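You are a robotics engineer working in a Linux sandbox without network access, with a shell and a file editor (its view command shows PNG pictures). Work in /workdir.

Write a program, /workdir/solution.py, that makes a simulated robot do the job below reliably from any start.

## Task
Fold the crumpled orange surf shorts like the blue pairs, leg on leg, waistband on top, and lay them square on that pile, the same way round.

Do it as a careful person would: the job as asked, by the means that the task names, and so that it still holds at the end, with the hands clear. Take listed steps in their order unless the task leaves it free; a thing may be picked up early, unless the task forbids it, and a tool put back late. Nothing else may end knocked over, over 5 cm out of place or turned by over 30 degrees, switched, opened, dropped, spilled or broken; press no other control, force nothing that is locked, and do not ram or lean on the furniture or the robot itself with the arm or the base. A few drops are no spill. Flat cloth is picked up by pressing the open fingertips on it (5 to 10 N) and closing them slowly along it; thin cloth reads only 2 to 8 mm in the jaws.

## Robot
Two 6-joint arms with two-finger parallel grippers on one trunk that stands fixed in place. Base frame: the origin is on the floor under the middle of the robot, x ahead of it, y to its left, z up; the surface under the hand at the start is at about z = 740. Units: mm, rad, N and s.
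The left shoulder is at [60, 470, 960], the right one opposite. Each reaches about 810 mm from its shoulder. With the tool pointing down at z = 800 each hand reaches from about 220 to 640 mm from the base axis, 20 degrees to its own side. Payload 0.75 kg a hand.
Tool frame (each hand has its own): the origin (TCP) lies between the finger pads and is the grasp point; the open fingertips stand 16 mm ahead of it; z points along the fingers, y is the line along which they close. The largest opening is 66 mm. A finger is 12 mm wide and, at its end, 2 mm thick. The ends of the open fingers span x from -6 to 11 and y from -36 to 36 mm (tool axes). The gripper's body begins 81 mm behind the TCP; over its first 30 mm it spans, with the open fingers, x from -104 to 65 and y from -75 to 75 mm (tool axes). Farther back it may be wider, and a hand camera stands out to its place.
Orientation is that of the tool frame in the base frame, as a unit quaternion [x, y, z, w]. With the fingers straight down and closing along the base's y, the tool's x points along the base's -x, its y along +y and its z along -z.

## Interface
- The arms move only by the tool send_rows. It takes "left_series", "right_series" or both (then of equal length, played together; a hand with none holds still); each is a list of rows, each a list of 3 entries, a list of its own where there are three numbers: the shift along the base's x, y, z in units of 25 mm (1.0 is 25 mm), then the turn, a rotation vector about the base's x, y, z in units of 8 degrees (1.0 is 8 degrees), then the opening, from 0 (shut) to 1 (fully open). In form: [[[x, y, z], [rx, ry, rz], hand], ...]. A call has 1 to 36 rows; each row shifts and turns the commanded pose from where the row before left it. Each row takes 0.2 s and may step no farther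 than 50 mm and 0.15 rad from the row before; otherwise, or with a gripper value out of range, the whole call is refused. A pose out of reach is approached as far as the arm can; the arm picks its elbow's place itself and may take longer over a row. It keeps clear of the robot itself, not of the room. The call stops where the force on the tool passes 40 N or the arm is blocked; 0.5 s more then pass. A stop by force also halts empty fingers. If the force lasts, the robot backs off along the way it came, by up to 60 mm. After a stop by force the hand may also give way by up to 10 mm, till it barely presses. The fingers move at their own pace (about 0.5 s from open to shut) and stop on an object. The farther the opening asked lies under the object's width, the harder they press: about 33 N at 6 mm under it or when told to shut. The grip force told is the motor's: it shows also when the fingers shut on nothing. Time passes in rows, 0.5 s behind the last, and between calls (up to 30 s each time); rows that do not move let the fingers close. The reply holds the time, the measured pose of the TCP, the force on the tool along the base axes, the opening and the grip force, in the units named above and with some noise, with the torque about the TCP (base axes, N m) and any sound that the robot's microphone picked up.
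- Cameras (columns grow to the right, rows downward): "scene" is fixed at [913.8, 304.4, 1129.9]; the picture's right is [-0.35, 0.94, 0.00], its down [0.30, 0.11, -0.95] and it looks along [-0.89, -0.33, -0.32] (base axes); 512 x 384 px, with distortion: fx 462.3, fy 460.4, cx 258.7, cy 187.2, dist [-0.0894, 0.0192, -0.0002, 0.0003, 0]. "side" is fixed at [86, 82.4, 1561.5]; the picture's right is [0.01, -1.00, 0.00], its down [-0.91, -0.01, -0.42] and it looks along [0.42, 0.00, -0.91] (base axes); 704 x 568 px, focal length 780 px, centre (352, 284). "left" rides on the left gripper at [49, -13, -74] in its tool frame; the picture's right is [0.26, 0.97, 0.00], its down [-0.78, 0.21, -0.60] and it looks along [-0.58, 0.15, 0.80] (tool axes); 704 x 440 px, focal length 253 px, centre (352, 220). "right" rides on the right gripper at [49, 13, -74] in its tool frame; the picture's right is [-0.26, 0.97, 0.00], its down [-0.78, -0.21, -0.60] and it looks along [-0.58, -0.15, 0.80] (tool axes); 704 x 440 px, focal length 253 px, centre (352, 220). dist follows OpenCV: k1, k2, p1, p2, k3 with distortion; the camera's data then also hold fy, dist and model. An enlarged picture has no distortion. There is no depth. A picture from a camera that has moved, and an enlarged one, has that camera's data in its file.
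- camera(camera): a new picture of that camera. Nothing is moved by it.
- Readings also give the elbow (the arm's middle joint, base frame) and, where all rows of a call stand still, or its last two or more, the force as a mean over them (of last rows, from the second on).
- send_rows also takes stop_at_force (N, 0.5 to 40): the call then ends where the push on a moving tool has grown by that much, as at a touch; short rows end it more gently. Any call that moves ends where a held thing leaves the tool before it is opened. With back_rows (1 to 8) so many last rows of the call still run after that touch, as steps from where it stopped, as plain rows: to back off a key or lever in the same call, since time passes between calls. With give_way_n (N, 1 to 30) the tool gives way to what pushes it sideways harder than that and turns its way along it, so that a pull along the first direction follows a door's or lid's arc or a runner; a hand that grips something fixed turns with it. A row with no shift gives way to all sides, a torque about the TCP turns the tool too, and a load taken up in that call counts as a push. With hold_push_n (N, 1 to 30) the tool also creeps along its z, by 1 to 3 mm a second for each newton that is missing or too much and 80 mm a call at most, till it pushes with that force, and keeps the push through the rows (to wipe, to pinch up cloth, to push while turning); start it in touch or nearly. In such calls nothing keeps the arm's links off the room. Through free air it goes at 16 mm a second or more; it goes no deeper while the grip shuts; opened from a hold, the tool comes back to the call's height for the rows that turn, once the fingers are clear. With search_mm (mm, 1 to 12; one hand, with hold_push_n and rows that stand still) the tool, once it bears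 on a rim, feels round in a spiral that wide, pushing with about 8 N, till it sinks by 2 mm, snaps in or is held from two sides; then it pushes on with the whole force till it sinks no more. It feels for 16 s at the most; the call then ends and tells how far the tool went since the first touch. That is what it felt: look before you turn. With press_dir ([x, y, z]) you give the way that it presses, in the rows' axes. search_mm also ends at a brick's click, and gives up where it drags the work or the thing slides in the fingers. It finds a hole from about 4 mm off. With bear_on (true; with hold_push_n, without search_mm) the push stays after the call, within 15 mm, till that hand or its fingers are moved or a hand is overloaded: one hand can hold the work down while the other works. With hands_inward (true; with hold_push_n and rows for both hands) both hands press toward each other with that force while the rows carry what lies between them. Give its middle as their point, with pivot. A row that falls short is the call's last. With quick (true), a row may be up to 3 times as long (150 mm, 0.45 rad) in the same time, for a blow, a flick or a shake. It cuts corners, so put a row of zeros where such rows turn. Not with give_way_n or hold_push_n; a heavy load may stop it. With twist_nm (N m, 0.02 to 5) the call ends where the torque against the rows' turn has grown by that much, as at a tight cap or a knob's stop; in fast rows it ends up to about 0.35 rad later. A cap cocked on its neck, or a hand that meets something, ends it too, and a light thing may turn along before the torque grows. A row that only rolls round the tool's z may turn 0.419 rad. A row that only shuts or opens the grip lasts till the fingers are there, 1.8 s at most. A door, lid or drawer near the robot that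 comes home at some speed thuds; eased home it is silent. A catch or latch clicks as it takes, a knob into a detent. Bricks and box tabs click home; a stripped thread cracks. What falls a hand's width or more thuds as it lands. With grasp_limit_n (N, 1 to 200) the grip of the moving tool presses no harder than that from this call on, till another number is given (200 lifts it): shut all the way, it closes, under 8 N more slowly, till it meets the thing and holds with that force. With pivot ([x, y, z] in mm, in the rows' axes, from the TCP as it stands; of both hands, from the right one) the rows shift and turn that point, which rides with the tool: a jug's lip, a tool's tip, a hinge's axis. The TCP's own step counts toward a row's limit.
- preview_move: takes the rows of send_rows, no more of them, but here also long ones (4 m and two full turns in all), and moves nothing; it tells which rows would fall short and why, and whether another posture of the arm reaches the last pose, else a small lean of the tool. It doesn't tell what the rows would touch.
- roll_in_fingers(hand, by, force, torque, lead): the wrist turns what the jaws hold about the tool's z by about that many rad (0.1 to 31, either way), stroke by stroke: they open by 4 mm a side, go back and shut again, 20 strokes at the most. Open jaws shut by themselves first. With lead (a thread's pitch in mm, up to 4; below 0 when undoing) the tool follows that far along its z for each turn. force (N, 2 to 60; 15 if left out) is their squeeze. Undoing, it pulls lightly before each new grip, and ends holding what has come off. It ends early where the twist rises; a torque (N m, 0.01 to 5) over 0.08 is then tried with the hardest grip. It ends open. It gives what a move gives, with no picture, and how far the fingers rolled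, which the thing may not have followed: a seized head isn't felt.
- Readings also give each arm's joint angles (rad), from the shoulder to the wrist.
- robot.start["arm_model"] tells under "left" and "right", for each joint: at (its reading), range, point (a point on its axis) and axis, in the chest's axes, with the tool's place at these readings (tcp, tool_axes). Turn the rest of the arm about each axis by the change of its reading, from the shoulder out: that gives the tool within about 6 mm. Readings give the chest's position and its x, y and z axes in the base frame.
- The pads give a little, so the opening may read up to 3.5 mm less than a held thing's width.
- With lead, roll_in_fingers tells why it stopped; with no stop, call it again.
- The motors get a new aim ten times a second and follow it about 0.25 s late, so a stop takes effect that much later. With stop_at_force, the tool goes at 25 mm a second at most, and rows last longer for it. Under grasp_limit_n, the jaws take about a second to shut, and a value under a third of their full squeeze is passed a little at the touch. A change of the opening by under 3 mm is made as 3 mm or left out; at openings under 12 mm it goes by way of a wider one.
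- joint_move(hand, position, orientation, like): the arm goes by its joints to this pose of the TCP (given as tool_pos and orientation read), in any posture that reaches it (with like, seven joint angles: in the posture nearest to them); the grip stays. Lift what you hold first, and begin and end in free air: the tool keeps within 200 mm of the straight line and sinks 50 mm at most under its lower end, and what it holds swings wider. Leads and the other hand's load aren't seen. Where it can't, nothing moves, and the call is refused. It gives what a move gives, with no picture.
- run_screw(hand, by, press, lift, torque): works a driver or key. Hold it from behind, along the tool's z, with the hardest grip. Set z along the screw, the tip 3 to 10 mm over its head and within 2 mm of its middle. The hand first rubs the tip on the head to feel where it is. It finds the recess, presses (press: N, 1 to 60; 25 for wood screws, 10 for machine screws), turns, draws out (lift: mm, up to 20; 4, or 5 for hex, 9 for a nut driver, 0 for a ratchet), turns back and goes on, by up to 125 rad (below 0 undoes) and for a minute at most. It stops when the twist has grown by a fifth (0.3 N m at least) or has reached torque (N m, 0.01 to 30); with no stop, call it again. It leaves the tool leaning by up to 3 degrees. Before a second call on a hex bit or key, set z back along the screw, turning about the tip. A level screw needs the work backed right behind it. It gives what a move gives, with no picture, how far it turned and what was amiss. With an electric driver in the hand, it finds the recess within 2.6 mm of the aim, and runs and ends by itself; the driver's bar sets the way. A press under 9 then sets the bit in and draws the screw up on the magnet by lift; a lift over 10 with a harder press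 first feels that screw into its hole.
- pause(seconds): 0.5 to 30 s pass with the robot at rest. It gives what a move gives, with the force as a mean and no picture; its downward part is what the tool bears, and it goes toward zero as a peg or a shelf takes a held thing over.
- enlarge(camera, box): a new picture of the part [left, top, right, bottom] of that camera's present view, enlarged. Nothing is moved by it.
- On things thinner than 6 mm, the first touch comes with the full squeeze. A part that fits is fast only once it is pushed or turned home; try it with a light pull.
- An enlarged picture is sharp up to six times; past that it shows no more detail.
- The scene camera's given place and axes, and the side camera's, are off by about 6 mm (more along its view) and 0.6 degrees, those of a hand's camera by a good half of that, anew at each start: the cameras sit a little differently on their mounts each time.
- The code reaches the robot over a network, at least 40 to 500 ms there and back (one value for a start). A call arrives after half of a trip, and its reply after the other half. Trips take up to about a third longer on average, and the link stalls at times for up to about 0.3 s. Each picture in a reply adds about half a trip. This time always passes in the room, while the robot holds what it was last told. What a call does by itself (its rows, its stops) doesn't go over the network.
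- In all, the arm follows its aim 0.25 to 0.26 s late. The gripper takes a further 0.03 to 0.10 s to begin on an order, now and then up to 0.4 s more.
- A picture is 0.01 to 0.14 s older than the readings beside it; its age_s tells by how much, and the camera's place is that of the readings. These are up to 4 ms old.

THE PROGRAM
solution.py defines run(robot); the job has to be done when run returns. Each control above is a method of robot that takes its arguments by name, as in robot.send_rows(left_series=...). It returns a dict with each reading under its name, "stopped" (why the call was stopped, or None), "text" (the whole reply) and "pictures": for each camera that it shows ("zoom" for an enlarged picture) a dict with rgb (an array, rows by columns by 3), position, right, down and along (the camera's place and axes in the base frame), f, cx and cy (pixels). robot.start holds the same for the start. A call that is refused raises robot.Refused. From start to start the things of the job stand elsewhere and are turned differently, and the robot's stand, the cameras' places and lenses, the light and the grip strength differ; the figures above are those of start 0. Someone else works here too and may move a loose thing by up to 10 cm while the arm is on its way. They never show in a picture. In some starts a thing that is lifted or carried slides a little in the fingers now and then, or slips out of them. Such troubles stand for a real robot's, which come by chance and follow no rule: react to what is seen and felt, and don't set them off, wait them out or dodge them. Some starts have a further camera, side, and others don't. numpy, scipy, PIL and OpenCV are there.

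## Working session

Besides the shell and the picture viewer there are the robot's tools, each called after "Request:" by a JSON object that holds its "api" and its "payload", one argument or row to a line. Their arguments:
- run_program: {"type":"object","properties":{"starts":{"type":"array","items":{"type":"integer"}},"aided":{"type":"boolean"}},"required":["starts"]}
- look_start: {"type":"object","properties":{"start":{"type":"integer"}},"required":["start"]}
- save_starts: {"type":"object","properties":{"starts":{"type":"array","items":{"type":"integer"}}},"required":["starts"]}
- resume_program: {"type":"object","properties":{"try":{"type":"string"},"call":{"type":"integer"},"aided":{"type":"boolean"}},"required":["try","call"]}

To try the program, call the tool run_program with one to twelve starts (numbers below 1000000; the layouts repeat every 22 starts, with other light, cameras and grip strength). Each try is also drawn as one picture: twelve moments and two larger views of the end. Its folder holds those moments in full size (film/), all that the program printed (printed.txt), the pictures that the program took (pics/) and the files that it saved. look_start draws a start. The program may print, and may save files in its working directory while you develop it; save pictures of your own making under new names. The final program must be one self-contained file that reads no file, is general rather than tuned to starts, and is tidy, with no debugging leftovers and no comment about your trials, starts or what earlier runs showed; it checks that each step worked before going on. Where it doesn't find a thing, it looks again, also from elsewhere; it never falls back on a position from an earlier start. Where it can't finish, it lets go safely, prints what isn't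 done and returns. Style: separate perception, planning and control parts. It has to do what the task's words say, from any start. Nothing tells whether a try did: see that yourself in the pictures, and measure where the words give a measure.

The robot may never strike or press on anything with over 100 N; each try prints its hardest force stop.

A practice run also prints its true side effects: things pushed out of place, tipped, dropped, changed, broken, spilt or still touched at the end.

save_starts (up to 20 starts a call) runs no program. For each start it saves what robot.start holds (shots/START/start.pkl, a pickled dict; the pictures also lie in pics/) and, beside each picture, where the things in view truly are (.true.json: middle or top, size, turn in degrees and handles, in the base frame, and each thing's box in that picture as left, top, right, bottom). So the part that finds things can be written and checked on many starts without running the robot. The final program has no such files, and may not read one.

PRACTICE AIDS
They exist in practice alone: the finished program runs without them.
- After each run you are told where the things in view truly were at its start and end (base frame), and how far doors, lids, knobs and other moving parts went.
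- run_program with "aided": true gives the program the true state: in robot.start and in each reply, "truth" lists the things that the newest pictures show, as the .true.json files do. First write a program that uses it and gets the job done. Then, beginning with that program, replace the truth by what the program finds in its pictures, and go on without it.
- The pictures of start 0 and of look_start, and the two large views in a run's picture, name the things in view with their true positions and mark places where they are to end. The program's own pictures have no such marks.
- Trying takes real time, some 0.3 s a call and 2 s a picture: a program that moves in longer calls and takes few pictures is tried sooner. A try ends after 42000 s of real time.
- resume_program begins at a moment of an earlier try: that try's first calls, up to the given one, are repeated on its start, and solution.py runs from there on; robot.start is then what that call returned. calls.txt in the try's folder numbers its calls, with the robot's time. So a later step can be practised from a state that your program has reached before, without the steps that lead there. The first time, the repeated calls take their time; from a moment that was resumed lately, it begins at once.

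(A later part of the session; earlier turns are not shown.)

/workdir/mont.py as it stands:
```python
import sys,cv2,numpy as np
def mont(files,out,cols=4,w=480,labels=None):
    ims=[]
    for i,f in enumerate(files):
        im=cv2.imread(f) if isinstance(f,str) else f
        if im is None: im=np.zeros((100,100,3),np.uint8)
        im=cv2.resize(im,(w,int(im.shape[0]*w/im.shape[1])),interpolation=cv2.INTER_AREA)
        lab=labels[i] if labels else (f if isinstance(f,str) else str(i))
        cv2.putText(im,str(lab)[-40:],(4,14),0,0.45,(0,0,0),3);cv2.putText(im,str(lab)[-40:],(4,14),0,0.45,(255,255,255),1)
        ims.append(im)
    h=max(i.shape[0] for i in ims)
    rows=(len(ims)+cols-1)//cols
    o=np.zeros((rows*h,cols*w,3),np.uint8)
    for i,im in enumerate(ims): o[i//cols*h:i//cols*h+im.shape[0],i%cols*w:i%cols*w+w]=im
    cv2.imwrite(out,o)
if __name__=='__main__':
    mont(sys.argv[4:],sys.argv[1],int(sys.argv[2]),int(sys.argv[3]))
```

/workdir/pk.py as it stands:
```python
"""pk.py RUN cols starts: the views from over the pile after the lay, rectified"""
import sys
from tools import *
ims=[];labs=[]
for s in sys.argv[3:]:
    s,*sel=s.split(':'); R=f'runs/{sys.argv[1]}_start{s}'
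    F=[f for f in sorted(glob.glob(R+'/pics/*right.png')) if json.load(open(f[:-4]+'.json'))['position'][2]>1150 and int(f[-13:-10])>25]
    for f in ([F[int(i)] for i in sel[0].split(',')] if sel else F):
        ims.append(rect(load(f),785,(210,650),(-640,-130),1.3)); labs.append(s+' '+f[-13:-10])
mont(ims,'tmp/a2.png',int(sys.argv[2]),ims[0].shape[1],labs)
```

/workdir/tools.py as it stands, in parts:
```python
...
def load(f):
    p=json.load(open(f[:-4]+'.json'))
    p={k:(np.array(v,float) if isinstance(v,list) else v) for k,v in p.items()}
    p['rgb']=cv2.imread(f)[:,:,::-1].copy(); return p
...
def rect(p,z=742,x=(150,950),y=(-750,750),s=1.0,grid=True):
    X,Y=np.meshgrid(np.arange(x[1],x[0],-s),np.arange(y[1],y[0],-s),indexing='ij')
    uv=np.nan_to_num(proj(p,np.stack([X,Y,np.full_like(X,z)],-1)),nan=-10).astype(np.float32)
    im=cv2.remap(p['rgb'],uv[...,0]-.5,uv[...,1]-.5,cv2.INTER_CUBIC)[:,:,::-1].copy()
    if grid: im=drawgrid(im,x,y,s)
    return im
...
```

Request:
{"api": "run_program", "payload": {
  "starts": [13,14,15,7,6,18,19,4,9,0,21,11],
  "aided": true
}}

```text
start 13: the program ran to its end; ended at 118 s after 96 calls; force stops 0; side effects: none; picture: runs/033_start13/film.png
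truly, at the start (base frame, mm): orange surf shorts middle [498.0, 135.0, 767.0], its own corners (two of the hem, then the upper outer ends) [[531.0, 88.0, 741.0], [556.0, 210.0, 741.0], [545.0, 153.0, 753.0], [584.0, 112.0, 741.0]], the middle of its top edge [557.0, 265.0, 774.0], 24% lying open; folded blue shorts middle [486.0, -360.0, 764.0], turned -89.0 degrees; folded blue shorts middle [478.0, -363.0, 748.0], turned -91.0 degrees
truly, at the end (base frame, mm): orange surf shorts middle [459.0, -241.0, 774.0], its own corners (two of the hem, then the upper outer ends) [[453.0, -454.0, 774.0], [420.0, -161.0, 750.0], [537.0, -33.0, 770.0], [599.0, -371.0, 811.0]], the middle of its top edge [560.0, -196.0, 775.0], 41% lying open
variant 0; cams 2/270 2/271 4/307 pile err 8 9 , 2 -1 cam 2; drag -22 -163 moved -22 -129 turn 8 warp -15 9, -9 -3, -5 -2, 17 13, 12 -18; | d 19 (-4 1 -2) 4.9 shut 61.0 [4.9, 4.9]; up 62.6 [4.9, 4.9]; held 69.6 [4.9, 4.9]; 
 half turn -8 N 379 142 W 1 209 area 117 out 276 283 288 287 | err N 7 24 W 51 8 O 411 219 , 450 242 dW 12 top 811 open 0.44; pull 7 9; 
 half turn -8 N 377 142 W 1 206 area 117 out 279 286 290 286 | err N 7 24 W 46 7 O 412 220 , 450 242 dW 11 top 811 open 0.44; left N -21 -3; uH 269 CH 336 -95 , 611 -165 lean 0 3 -2; F 2 4 16 shut 91.1 [6.5, 7.6]; up 92.8 [2.3, 6.1]; hang 95.7 [2.3, 5.3]; [ 35 -98, -206 -224, -168 -240, -76 -189, -256 -156 ] down 100.5 [2.3, 5.3]; 
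 h 233 94 pred 138 -227 N 175 -216 / 113 -194 5.3  h 186 235 pred 256 -93 N 186 -213 / 205 -84 5.3 bulge -0.15 trade 8 miss -11
 h 139 260 pred 215 -66 N 189 -199 / 222 -52 5.3 bulge -0.12 trade 10 miss -31
 h 81 272 pred 202 -41 N 207 -184 / 220 -23 5.3 hip 0 293 bulge -0.05 trade 10 miss -40
 h 34 266 pred 190 -30 N 217 -174 / 213 -6 5.3 
seen -43 280 -163 312 | O0 106 250, O1 73 -42, W2 190 -170, W3 252 168, N 213 -7 top 826 t 117.8;

start 14: the program ran to its end; ended at 121 s after 98 calls; force stops 0; side effects: none; picture: runs/033_start14/film.png
truly, at the start (base frame, mm): orange surf shorts middle [448.0, 134.0, 767.0], its own corners (two of the hem, then the upper outer ends) [[486.0, 90.0, 741.0], [499.0, 214.0, 741.0], [494.0, 156.0, 753.0], [536.0, 120.0, 741.0]], the middle of its top edge [495.0, 269.0, 773.0], 24% lying open; shallow washing basket middle [770.0, 550.0, 775.0], turned -90.0 degrees
truly, at the end (base frame, mm): orange surf shorts middle [415.0, -364.0, 785.0], its own corners (two of the hem, then the upper outer ends) [[440.0, -502.0, 774.0], [526.0, -498.0, 781.0], [548.0, -398.0, 774.0], [566.0, -402.0, 799.0]], the middle of its top edge [544.0, -225.0, 792.0], 29% lying open
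variant 1; cams 3/276 2/275 2/289 pile err 9 7 , 10 -4 cam 2; drag 13 -120 moved 16 -98 turn 6 warp -5 4, -2 -3, 1 1, 1 6, 5 -9; | d 19 (1 1 -1) 4.2 shut 64.4 [4.2, 5.3]; up 66.0 [4.2, 5.3]; held 72.9 [4.2, 5.0]; 
 half turn -7 N 324 131 W -0 200 area 118 out 278 280 276 284 | err N 15 14 W 44 8 O 395 218 , 452 243 dW 5 top 813 open 0.45; pull 7 83; 
 half turn -5 N 326 199 W -3 202 area 123 out 275 282 255 268 | err N 20 15 W 45 13 O 419 204 , 480 226 dW 8 top 802 open 0.47; left N -27 -8; uH 266 CH 284 -45 , 567 -91 lean 0 5 -4; F 3 4 15 shut 95.3 [7.8, 7.0]; up 96.8 [6.2, 6.4]; hang 99.3 [6.2, 6.4]; [ 17 -130, 12 -198, -120 -216, -101 -204, -266 -143 ] down 105.5 [4.2, 6.2]; 
 h 225 119 pred 229 -216 N 197 -200 / 184 -200 6.2 bulge -0.15 trade 0 miss 0
 h 142 209 pred 260 -105 N 260 -106 / 247 -108 6.2 bulge 0.02 trade 0 miss 1
 h 80 229 pred 276 -43 N 271 -48 / 256 -54 6.2 hip -0 274 bulge -0.05 trade 2 miss -7
 h 33 236 pred 270 -1 N 274 -13 / 250 -24 6.2 
seen -6 292 -33 280 | O0 141 251, O1 227 248, W2 251 148, W3 269 153, N 250 -25 top 822 t 121.0;

start 15: the program ran to its end; ended at 100 s after 88 calls; force stops 0; side effects: none; picture: runs/033_start15/film.png
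truly, at the start (base frame, mm): orange surf shorts middle [465.0, 72.0, 767.0], its own corners (two of the hem, then the upper outer ends) [[511.0, 37.0, 741.0], [497.0, 160.0, 741.0], [504.0, 103.0, 753.0], [554.0, 77.0, 741.0]], the middle of its top edge [481.0, 213.0, 773.0], 24% lying open; folded blue shorts middle [436.0, -410.0, 764.0], turned -89.0 degrees; folded blue shorts middle [428.0, -413.0, 748.0], turned -91.0 degrees
truly, at the end (base frame, mm): orange surf shorts middle [429.0, -305.0, 773.0], its own corners (two of the hem, then the upper outer ends) [[481.0, -560.0, 785.0], [416.0, -245.0, 742.0], [551.0, -154.0, 752.0], [563.0, -386.0, 800.0]], the middle of its top edge [509.0, -217.0, 784.0], 40% lying open
variant 2; cams 2/282 2/265 4/253 pile err 6 4 , 8 -2 cam 2; | d 19 (2 2 5) 7.6 shut 40.0 [3.2, 6.8]; up 41.4 [3.2, 6.4]; held 48.2 [3.2, 6.2]; held 54.9 [3.0, 6.4]; 
 half turn -6 N 335 122 W -12 188 area 124 out 277 284 316 315 | err N 22 10 W 42 7 O 418 258 , 460 250 dW 26 top 809 open 0.47; pull -7 91; 
 half turn -4 N 325 196 W -13 189 area 126 out 275 278 299 289 | err N 25 12 W 43 13 O 435 248 , 473 239 dW 25 top 800 open 0.49; left N -33 11; uH 254 CH 289 -29 , 572 -77 lean 0 9 -8; F -1 0 16 shut 75.9 [5.2, 9.0]; up 77.3 [3.6, 6.8]; hang 80.2 [3.6, 3.6]; [ 57 -156, -166 -229, -174 -241, -118 -207, -275 -149 ] down 84.7 [3.4, 3.4]; 
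 h 236 101 pred 142 -220 N 150 -178 / 74 -184 3.4  h 186 239 pred 236 -93 N 178 -135 / 172 -102 3.6 bulge -0.15 trade 10 miss -14
 h 139 259 pred 207 -69 N 183 -136 / 190 -81 3.6 bulge -0.10 trade 10 miss -32
 h 81 272 pred 203 -40 N 199 -133 / 209 -49 3.6 hip -2 287 bulge -0.10 trade 10 miss -41
 h 32 259 pred 195 -34 N 209 -126 / 215 -33 3.4 
seen 10 284 -133 315 | O0 181 309, O1 122 -7, W2 258 -95, W3 266 137, N 215 -33 top 819 t 100.3;

start 7: the program ran to its end; ended at 114 s after 95 calls; force stops 0; side effects: none; picture: runs/033_start7/film.png
truly, at the start (base frame, mm): orange surf shorts middle [488.0, 18.0, 767.0], its own corners (two of the hem, then the upper outer ends) [[536.0, -14.0, 741.0], [515.0, 108.0, 741.0], [525.0, 51.0, 753.0], [576.0, 28.0, 741.0]], the middle of its top edge [496.0, 160.0, 773.0], 24% lying open; folded blue shorts middle [436.0, -410.0, 764.0], turned -89.0 degrees; folded blue shorts middle [428.0, -413.0, 748.0], turned -91.0 degrees
truly, at the end (base frame, mm): orange surf shorts middle [407.0, -385.0, 783.0], its own corners (two of the hem, then the upper outer ends) [[494.0, -534.0, 773.0], [505.0, -525.0, 783.0], [525.0, -405.0, 775.0], [558.0, -383.0, 802.0]], the middle of its top edge [504.0, -226.0, 776.0], 30% lying open
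variant 3; cams 2/289 3/268 4/247 pile err 9 2 , 7 -6 cam 3; | d 19 (-4 1 4) 4.8 shut 53.5 [4.8, 6.0]; up 55.1 [4.8, 5.7]; held 62.1 [4.4, 5.2]; 
 half turn -8 N 345 130 W -0 200 area 122 out 269 279 306 312 | err N 30 17 W 67 -3 O 441 228 , 429 235 dW 14 top 816 open 0.45; pull -10 83; 
 half turn -4 N 335 194 W 0 200 area 124 out 262 271 283 288 | err N 36 19 W 70 5 O 446 205 , 447 214 dW 14 top 813 open 0.47; left N -47 6; uH 272 CH 287 -37 , 550 -96 lean 0 2 -1; F -4 -2 14 shut 86.7 [7.9, 8.2]; up 88.2 [5.0, 8.1]; hang 90.8 [5.1, 7.7]; [ 44 -159, 35 -173, -114 -225, -115 -208, -260 -144 ] down 97.2 [3.6, 7.2]; 
 h 214 107 pred 217 -228 N 228 -150 / 146 -177 7.2 bulge -0.05 trade 0 miss -0
 h 140 172 pred 276 -134 N 236 -86 / 214 -129 7.0 bulge -0.12 trade 2 miss -3
 h 81 228 pred 268 -50 N 225 -53 / 216 -59 7.0 hip -3 286 bulge -0.10 trade 4 miss -9
 h 30 255 pred 249 1 N 217 -26 / 210 -24 6.9 
seen -21 277 -26 307 | O0 195 283, O1 206 275, W2 228 155, W3 261 134, N 210 -24 top 811 t 113.1;

start 6: the program ran to its end; ended at 143 s after 110 calls; force stops 0; side effects: none; picture: runs/033_start6/film.png
truly, at the start (base frame, mm): orange surf shorts middle [447.0, 39.0, 767.0], its own corners (two of the hem, then the upper outer ends) [[496.0, 9.0, 741.0], [471.0, 130.0, 741.0], [483.0, 74.0, 753.0], [535.0, 52.0, 741.0]], the middle of its top edge [450.0, 181.0, 773.0], 24% lying open
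truly, at the end (base frame, mm): orange surf shorts middle [379.0, -289.0, 769.0], its own corners (two of the hem, then the upper outer ends) [[490.0, -503.0, 780.0], [335.0, -192.0, 741.0], [455.0, -70.0, 742.0], [549.0, -431.0, 792.0]], the middle of its top edge [508.0, -252.0, 772.0], 45% lying open
variant 4; cams 4/247 5/257 5/312 pile err -12 10 , 1 10 cam 5; | d 19 (-7 1 -3) 4.5 shut 64.5 [3.8, 3.8]; up 66.2 [3.8, 3.8]; held 73.3 [3.8, 3.8]; 
 half turn 1 N 289 140 W 25 199 area 111 out 235 258 264 266 | err N -23 14 W 9 15 O 465 218 , 491 209 dW 7 top 800 open 0.47; pull -11 75; 
 half turn 2 N 288 200 W 18 190 area 111 out 232 248 253 252 | err N -10 17 W 6 18 O 479 207 , 505 199 dW 4 top 796 open 0.48; left N -9 -6; uH 290 CH 279 -43 , 550 -83 lean 0 3 -3; F -2 2 14 shut 97.7 [3.8, 4.2]; up 99.3 [3.8, 3.8]; 
 half turn 2 N 283 189 W 23 202 area 106 out 243 253 258 257 | err N -21 16 W 11 12 O 442 231 , 458 222 dW 13 top 807 open 0.46; CH 285 -43 , 553 -83 lean 0 5 -4; F 1 6 16 shut 113.6 [7.0, 12.6]; up 115.7 [3.8, 8.8]; hang 118.7 [3.8, 8.4]; [ 42 -163, -189 -221, -182 -235, -66 -201, -228 -157 ] down 123.9 [3.8, 8.0]; 
 h 224 91 pred 129 -230 N 118 -234 / 103 -206 8.0  h 184 239 pred 222 -94 N 122 -214 / 208 -86 7.7 bulge -0.18 trade 10 miss -36
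 h 140 261 pred 171 -73 N 134 -204 / 216 -50 7.7 bulge -0.18 trade 10 miss -52
 h 80 279 pred 166 -44 N 149 -188 / 215 -4 7.7 hip 19 290 bulge -0.20 trade 10 miss -69
 h 53 264 pred 140 -59 N 149 -187 / 214 2 7.3 
seen -58 276 -182 306 | O0 191 252, O1 42 -61, W2 164 -181, W3 252 181, N 214 2 top 814 t 142.9;

start 18: the program ran to its end; ended at 133 s after 96 calls; force stops 0; side effects: none; picture: runs/033_start18/film.png
truly, at the start (base frame, mm): orange surf shorts middle [476.0, 23.0, 767.0], its own corners (two of the hem, then the upper outer ends) [[518.0, -17.0, 741.0], [519.0, 108.0, 741.0], [519.0, 50.0, 753.0], [565.0, 17.0, 741.0]], the middle of its top edge [509.0, 162.0, 773.0], 24% lying open; folded blue shorts middle [436.0, -410.0, 764.0], turned -89.0 degrees; folded blue shorts middle [428.0, -413.0, 748.0], turned -91.0 degrees
truly, at the end (base frame, mm): orange surf shorts middle [392.0, -382.0, 782.0], its own corners (two of the hem, then the upper outer ends) [[505.0, -489.0, 774.0], [536.0, -463.0, 783.0], [529.0, -410.0, 777.0], [536.0, -405.0, 805.0]], the middle of its top edge [487.0, -233.0, 797.0], 28% lying open
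variant 5; cams 3/250 5/262 4/304 pile err -10 12 , 3 10 cam 5; | d 19 (-3 -1 -2) 4.7 shut 64.0 [3.9, 4.7]; up 65.6 [3.9, 4.7]; held 72.5 [3.9, 4.3]; held 79.7 [3.9, 4.3]; 
 half turn -4 N 300 144 W 12 194 area 109 out 253 266 261 273 | err N -17 18 W 8 16 O 444 224 , 476 241 dW 11 top 803 open 0.46; pull 1 71; 
 half turn -3 N 294 199 W 10 193 area 111 out 247 259 259 259 | err N -15 20 W 4 18 O 458 212 , 497 230 dW 8 top 800 open 0.47; left N 4 -7; uH 281 CH 284 -45 , 547 -93 lean 0 2 -1; F 1 3 16 shut 103.6 [7.8, 7.4]; up 105.7 [3.5, 6.6]; hang 108.9 [3.5, 5.1]; [ 19 -190, -3 -231, -74 -212, -74 -203, -245 -157 ] down 115.5 [3.5, 5.1]; 
 h 215 106 pred 218 -229 N 193 -208 / 181 -209 5.1 bulge -0.20 trade 0 miss -2
 h 138 212 pred 254 -102 N 215 -96 / 204 -98 5.1 bulge -0.20 trade 6 miss -12
 h 79 255 pred 242 -38 N 208 -36 / 191 -40 5.1 hip 14 288 bulge -0.10 trade 10 miss -31
 h 48 258 pred 228 -25 N 213 -15 / 194 -18 5.1 
seen -41 274 -26 305 | O0 207 239, O1 238 213, W2 232 160, W3 239 155, N 193 -18 top 813 t 132.7;

start 19: the program ran to its end; ended at 102 s after 95 calls; force stops 0; side effects: none; picture: runs/033_start19/film.png
truly, at the start (base frame, mm): orange surf shorts middle [452.0, 200.0, 767.0], its own corners (two of the hem, then the upper outer ends) [[504.0, 173.0, 741.0], [469.0, 293.0, 741.0], [486.0, 237.0, 753.0], [539.0, 219.0, 741.0]], the middle of its top edge [445.0, 342.0, 773.0], 24% lying open; folded blue shorts middle [436.0, -310.0, 764.0], turned -89.0 degrees; folded blue shorts middle [428.0, -313.0, 748.0], turned -91.0 degrees
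truly, at the end (base frame, mm): orange surf shorts middle [397.0, -287.0, 783.0], its own corners (two of the hem, then the upper outer ends) [[518.0, -379.0, 782.0], [555.0, -356.0, 784.0], [525.0, -333.0, 784.0], [530.0, -329.0, 807.0]], the middle of its top edge [493.0, -155.0, 793.0], 27% lying open
variant 6; cams 2/264 3/268 4/274 pile err 1 20 , 6 8 cam 3; drag 1 -118 moved 20 -108 turn 3 warp -10 2, -1 -3, -3 -3, 10 10, 4 -6; | d 19 (1 1 4) 6.5 shut 49.1 [6.5, 8.2]; up 50.9 [6.3, 4.0]; held 57.9 [4.2, 4.2]; 
 half turn -2 N 297 144 W 3 195 area 124 out 263 294 316 303 | err N -5 25 W 17 29 O 462 256 , 493 236 dW 17 top 808 open 0.47; pull 9 71; 
 half turn -2 N 299 197 W -1 193 area 127 out 262 280 308 298 | err N -4 29 W 9 34 O 477 249 , 509 229 dW 16 top 804 open 0.48; left N -0 -24; uH 266 CH 287 -64 , 562 -81 lean 0 6 -5; F 2 6 14 shut 78.2 [8.4, 9.0]; up 79.6 [6.5, 7.6]; hang 82.4 [6.5, 7.3]; [ 15 -211, -7 -239, -58 -215, -64 -205, -233 -171 ] down 87.4 [4.4, 6.9]; 
 h 224 92 pred 130 -230 N None / 84 -188 6.9  h 186 239 pred 231 -93 N 134 -88 / 173 -81 6.9 bulge -0.18 trade 10 miss -39
 h 140 264 pred 165 -70 N 145 -64 / 188 -49 6.9 bulge -0.18 trade 10 miss -47
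 h 81 278 pred 175 -44 N 155 -36 / 197 -13 6.7 hip 16 299 bulge -0.10 trade 10 miss -49
 h 50 271 pred 172 -40 N 160 -23 / 200 5 6.7 
seen -31 286 -18 310 | O0 220 229, O1 257 207, W2 228 183, W3 233 179, N 199 5 top 815 t 101.8;

start 4: the program ran to its end; ended at 124 s after 93 calls; force stops 0; side effects: none; picture: runs/033_start4/film.png
truly, at the start (base frame, mm): orange surf shorts middle [513.0, 61.0, 767.0], its own corners (two of the hem, then the upper outer ends) [[543.0, 11.0, 741.0], [577.0, 131.0, 741.0], [562.0, 75.0, 753.0], [597.0, 32.0, 741.0]], the middle of its top edge [582.0, 186.0, 773.0], 24% lying open; folded blue shorts middle [436.0, -410.0, 764.0], turned -89.0 degrees; folded blue shorts middle [428.0, -413.0, 748.0], turned -91.0 degrees
truly, at the end (base frame, mm): orange surf shorts middle [406.0, -401.0, 783.0], its own corners (two of the hem, then the upper outer ends) [[503.0, -534.0, 779.0], [541.0, -510.0, 777.0], [529.0, -451.0, 779.0], [550.0, -438.0, 803.0]], the middle of its top edge [517.0, -263.0, 787.0], 29% lying open
variant 7; cams 3/250 5/251 2/251 pile err -6 2 , -1 5 cam 5; drag -23 -74 moved -12 -56 turn 4 warp -6 6, -0 -2, -1 -2, 6 3, 2 -5; | d 19 (1 2 -5) 3.8 shut 62.5 [3.8, 3.8]; up 64.0 [3.8, 3.8]; held 71.3 [3.5, 3.5]; 
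 half turn 1 N 282 115 W -7 168 area 109 out 240 250 272 279 | err N 2 -1 W 4 20 O 410 232 , 459 227 dW 32 top 805 open 0.46; pull 1 100; 
 half turn 1 N 281 196 W -12 160 area 104 out 237 247 269 252 | err N 13 -1 W -3 18 O 431 228 , 427 224 dW 33 top 788 open 0.48; left N -23 -1; uH 257 CH 258 -42 , 535 -56 lean 0 6 -6; F 1 4 13 shut 95.7 [8.5, 7.0]; up 97.3 [6.8, 6.8]; hang 100.4 [3.5, 6.8]; [ 30 -175, 7 -211, -53 -187, -63 -203, -233 -158 ] down 106.8 [3.5, 6.8]; 
 h 220 113 pred 224 -222 N 185 -171 / 179 -188 6.8 bulge -0.20 trade 2 miss -2
 h 141 216 pred 249 -100 N 215 -73 / 220 -74 6.8 bulge -0.20 trade 6 miss -8
 h 80 259 pred 248 -31 N 221 -20 / 216 -14 6.8 hip 4 279 bulge -0.05 trade 6 miss -11
 h 35 248 pred 258 -2 N 224 7 / 223 13 6.8 
seen -16 282 1 313 | O0 204 284, O1 242 260, W2 231 201, W3 252 188, N 223 13 top 811 t 123.7;

start 9: the program ran to its end; ended at 121 s after 95 calls; force stops 0; side effects: surf shorts is still touched; picture: runs/033_start9/film.png
truly, at the start (base frame, mm): orange surf shorts middle [478.0, 160.0, 767.0], its own corners (two of the hem, then the upper outer ends) [[530.0, 135.0, 741.0], [491.0, 253.0, 741.0], [510.0, 199.0, 753.0], [564.0, 183.0, 741.0]], the middle of its top edge [465.0, 302.0, 774.0], 24% lying open; folded blue shorts middle [436.0, -310.0, 764.0], turned -89.0 degrees; folded blue shorts middle [428.0, -313.0, 748.0], turned -91.0 degrees
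truly, at the end (base frame, mm): orange surf shorts middle [433.0, -25.0, 755.0], its own corners (two of the hem, then the upper outer ends) [[554.0, -199.0, 776.0], [528.0, -205.0, 791.0], [512.0, 179.0, 746.0], [496.0, 195.0, 770.0]], the middle of its top edge [334.0, 200.0, 765.0], 45% lying open; folded blue shorts middle [428.0, -313.0, 748.0], turned -91.0 degrees; folded blue shorts middle [436.0, -310.0, 764.0], turned -89.0 degrees
variant 8; cams 3/270 4/273 3/267 pile err 1 20 , 6 5 cam 4; drag -1 -93 moved 15 -82 turn 2 warp -10 4, -1 -2, -2 -4, 9 9, 4 -7; | d 19 (2 2 7) 3.6 shut 60.2 [3.6, 6.7]; up 61.9 [3.6, 3.4]; held 68.9 [3.4, 3.1]; held 76.1 [3.1, 3.1]; 
 half turn 3 N 266 105 W -4 184 area 121 out 268 292 317 301 | err N -42 -6 W -28 14 O 434 244 , 441 217 dW 25 top 809 open 0.47; pull 15 109; 
 half turn 0 N 274 205 W -9 179 area 118 out 258 270 304 302 | err N -47 -4 W -41 17 O 436 255 , 441 228 dW 26 top 802 open 0.48; left N 32 11; uH 260 CH 297 -21 , 564 -55 lean 0 12 -11; F 0 4 14 shut 100.3 [7.1, 7.1]; up 102.4 [3.6, 4.8]; 
 half turn -1 N 286 197 W -9 180 area 110 out 273 288 317 292 | err N -48 -3 W -37 17 O 390 275 , 398 249 dW 23 top 802 open 0.45; Traceback (most recent call last):
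  File "solution.py", line 881, in run
    d = job.take_across(*n)
  File "solution.py", line 813, in take_across
    G = a.close_in([centre_grasp(C), hip_grasp(H)]); print('CH', I(NOTE['C'][:2]), ',', I(NOTE['H'][:2]), 'lean', I([G[1].pose.yaw, G[1].pose.out, G[1].pose.across]), end='; ')
                                                                                                                     ~^^^
TypeError: 'NoneType' object is not subscriptable

start 0: the program ran to its end; ended at 110 s after 90 calls; force stops 0; side effects: none; picture: runs/033_start0/film.png
truly, at the start (base frame, mm): orange surf shorts middle [443.0, 123.0, 767.0], its own corners (two of the hem, then the upper outer ends) [[492.0, 92.0, 741.0], [467.0, 214.0, 741.0], [479.0, 158.0, 753.0], [531.0, 136.0, 741.0]], the middle of its top edge [446.0, 265.0, 773.0], 24% lying open; folded blue shorts middle [436.0, -410.0, 764.0], turned -89.0 degrees; folded blue shorts middle [428.0, -413.0, 748.0], turned -91.0 degrees
truly, at the end (base frame, mm): orange surf shorts middle [408.0, -401.0, 784.0], its own corners (two of the hem, then the upper outer ends) [[490.0, -541.0, 773.0], [500.0, -561.0, 789.0], [556.0, -433.0, 778.0], [550.0, -422.0, 810.0]], the middle of its top edge [524.0, -256.0, 798.0], 29% lying open
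variant 9; cams 2/255 6/254 1/278 pile err -1 1 , -2 -0 cam 6; | d 19 (2 2 3) 3.8 shut 50.6 [3.7, 4.3]; up 52.2 [3.7, 4.2]; held 59.1 [3.0, 4.2]; 
 half turn 1 N 283 110 W 4 185 area 114 out 255 267 286 296 | err N -39 -9 W -20 -7 O 445 249 , 459 258 dW 18 top 806 open 0.46; pull 6 105; 
 half turn 1 N 280 203 W 5 187 area 111 out 252 264 275 272 | err N -42 -9 W -24 -6 O 448 250 , 469 261 dW 16 top 793 open 0.46; left N 27 18; uH 275 CH 303 -16 , 577 -68 lean 0 12 -10; F -6 -1 14 shut 82.6 [3.5, 10.9]; up 84.2 [3.5, 8.3]; hang 86.7 [3.5, 6.9]; [ 23 -158, 33 -172, -110 -213, -112 -184, -265 -123 ] down 93.0 [3.5, 6.9]; 
 h 221 114 pred 224 -221 N 181 -205 / 183 -198 6.9 bulge -0.20 trade 2 miss -1
 h 142 218 pred 252 -99 N 225 -94 / 224 -85 7.0 bulge -0.20 trade 4 miss -6
 h 79 257 pred 251 -31 N 234 -35 / 224 -27 7.0 hip -0 277 bulge -0.08 trade 8 miss -16
 h 32 251 pred 250 -4 N 241 -2 / 230 6 7.0 
seen -11 288 -9 320 | O0 191 290, O1 200 311, W2 259 184, W3 253 172, N 230 6 top 820 t 109.2;

start 21: the program ran to its end; ended at 117 s after 107 calls; force stops 0; side effects: none; picture: runs/033_start21/film.png
truly, at the start (base frame, mm): orange surf shorts middle [482.0, 81.0, 767.0], its own corners (two of the hem, then the upper outer ends) [[515.0, 34.0, 741.0], [541.0, 155.0, 741.0], [529.0, 99.0, 753.0], [568.0, 58.0, 741.0]], the middle of its top edge [542.0, 210.0, 773.0], 24% lying open; folded blue shorts middle [436.0, -360.0, 764.0], turned -89.0 degrees; folded blue shorts middle [428.0, -363.0, 748.0], turned -91.0 degrees
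truly, at the end (base frame, mm): orange surf shorts middle [450.0, -66.0, 753.0], its own corners (two of the hem, then the upper outer ends) [[605.0, -238.0, 745.0], [587.0, -273.0, 758.0], [478.0, 155.0, 745.0], [469.0, 159.0, 773.0]], the middle of its top edge [296.0, 138.0, 764.0], 46% lying open; folded blue shorts middle [428.0, -363.0, 748.0], turned -91.0 degrees; folded blue shorts middle [436.0, -360.0, 764.0], turned -89.0 degrees
variant 10; cams 5/291 3/287 4/260 pile err 15 10 , 12 -6 cam 3; drag 0 -86 moved 5 -69 turn 5 warp -6 3, -2 -1, 2 -1, 4 3, 2 -5; | d 19 (-1 2 -0) 5.0 shut 59.9 [5.0, 3.6]; up 61.6 [5.0, 3.6]; held 68.6 [4.7, 3.2]; 
 half turn -5 N 330 130 W -8 196 area 126 out 271 294 329 320 | err N 18 17 W 40 17 O 437 252 , 474 229 dW 18 top 808 open 0.48; pull -0 78; 
 half turn -4 N 326 193 W -10 197 area 128 out 265 279 311 316 | err N 22 20 W 41 22 O 449 248 , 487 226 dW 19 top 805 open 0.49; left N -28 -12; uH 260 CH 294 -55 , 581 -86 lean 0 9 -8; F -2 -2 15 shut 89.6 [3.6, 7.9]; up 91.0 [3.2, 3.2]; 
 half turn 1 N 313 170 W -5 202 area 120 out 266 289 300 306 | err N 18 16 W 43 18 O 424 248 , 455 228 dW 12 top 802 open 0.46; CH 300 -55 , 606 -86 lean 0 16 -12; F -2 2 17 shut 103.2 [3.6, 7.2]; up 105.1 [3.2, 4.3]; 
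 half turn 5 N 313 153 W -3 206 area 115 out 260 297 312 300 | err N 17 15 W 44 17 O 412 256 , 446 236 dW 10 top 802 open 0.46; !104 t=115.8 right hand out of reach, row 5 (row 5: the arm can't take that pose from this posture; short by 15.0; !105 t=116.9 right hand out of reach, row 1 (row 1: the arm can't take that pose from this posture; short by 16.0; Traceback (most recent call last):
  File "solution.py", line 881, in run
    d = job.take_across(*n)
  File "solution.py", line 813, in take_across
    G = a.close_in([centre_grasp(C), hip_grasp(H)]); print('CH', I(NOTE['C'][:2]), ',', I(NOTE['H'][:2]), 'lean', I([G[1].pose.yaw, G[1].pose.out, G[1].pose.across]), end='; ')
                                                                                          ~~~~~~~~~^^^^
TypeError: 'NoneType' object is not subscriptable

start 11: the program ran to its end; ended at 105 s after 93 calls; force stops 0; side effects: none; picture: runs/033_start11/film.png
truly, at the start (base frame, mm): orange surf shorts middle [469.0, 63.0, 767.0], its own corners (two of the hem, then the upper outer ends) [[505.0, 19.0, 741.0], [520.0, 143.0, 741.0], [514.0, 85.0, 753.0], [556.0, 48.0, 741.0]], the middle of its top edge [516.0, 198.0, 773.0], 24% lying open; folded blue shorts middle [436.0, -410.0, 764.0], turned -89.0 degrees; folded blue shorts middle [428.0, -413.0, 748.0], turned -91.0 degrees
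truly, at the end (base frame, mm): orange surf shorts middle [406.0, -384.0, 782.0], its own corners (two of the hem, then the upper outer ends) [[502.0, -527.0, 773.0], [519.0, -525.0, 782.0], [539.0, -420.0, 776.0], [541.0, -412.0, 808.0]], the middle of its top edge [518.0, -239.0, 797.0], 29% lying open
variant 11; cams 2/261 2/259 4/272 pile err 0 7 , 2 2 cam 2; | d 19 (1 -0 0) 4.2 shut 43.3 [4.2, 3.0]; up 44.8 [4.2, 3.0]; held 51.6 [3.4, 2.7]; held 58.2 [3.0, 2.7]; 
 half turn -3 N 321 135 W -9 194 area 125 out 279 283 308 316 | err N 3 12 W 27 11 O 453 256 , 468 262 dW 15 top 803 open 0.47; pull -12 80; 
 half turn 0 N 301 195 W -4 194 area 125 out 273 283 295 299 | err N 5 12 W 23 15 O 463 245 , 484 253 dW 13 top 803 open 0.47; left N -8 -7; uH 263 CH 294 -48 , 590 -66 lean 0 15 -13; F 2 4 14 shut 80.8 [4.2, 9.1]; up 82.2 [4.2, 6.8]; hang 84.7 [4.2, 6.5]; [ 26 -178, 19 -211, -87 -210, -93 -188, -257 -155 ] down 90.7 [4.2, 6.5]; 
 h 235 128 pred 238 -207 N 203 -189 / 202 -192 6.8 bulge -0.08 trade 0 miss -1
 h 145 197 pred 265 -116 N 246 -112 / 252 -107 6.8 bulge -0.10 trade 2 miss -2
 h 79 237 pred 266 -41 N 240 -47 / 237 -46 6.8 hip 5 283 bulge -0.08 trade 8 miss -14
 h 38 254 pred 252 -4 N 233 -14 / 224 -12 6.5 
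seen -15 274 -22 299 | O0 203 277, O1 220 275, W2 242 170, W3 244 162, N 224 -11 top 815 t 104.5;
```

```bash
cd /workdir && python pk.py 033 4 13 14 15 7 6 18 19 4 0 11 && cat > hf.py <<'E'
"""hf.py RUN cols starts: the right camera's half-fold views, rectified"""
import sys
from tools import *
ims=[];labs=[]
for s in sys.argv[3:]:
    s,*sel=s.split(':'); R=f'runs/{sys.argv[1]}_start{s}'
    F=[f for f in sorted(glob.glob(R+'/pics/*right.png')) if np.linalg.norm(np.array(json.load(open(f[:-4]+'.json'))['position'])-[124,-125,1290])<60 and int(f[-13:-10])>25]
    for f in ([F[int(i)] for i in sel[0].split(',')] if sel else F):
        ims.append(rect(load(f),752,(220,690),(-420,300),1.8)); labs.append(s+' '+f[-13:-10])
mont(ims,'tmp/m1.png',int(sys.argv[2]),ims[0].shape[1],labs)
E
python hf.py 033 4 13:0,1 14:0,1 15:0,1 7:0,1 6:0,1 18:0,1 19:0,1 4:0,1 9:0,1 0:0,1 21:0,1 11:0,1
```

```text
(no output)
```

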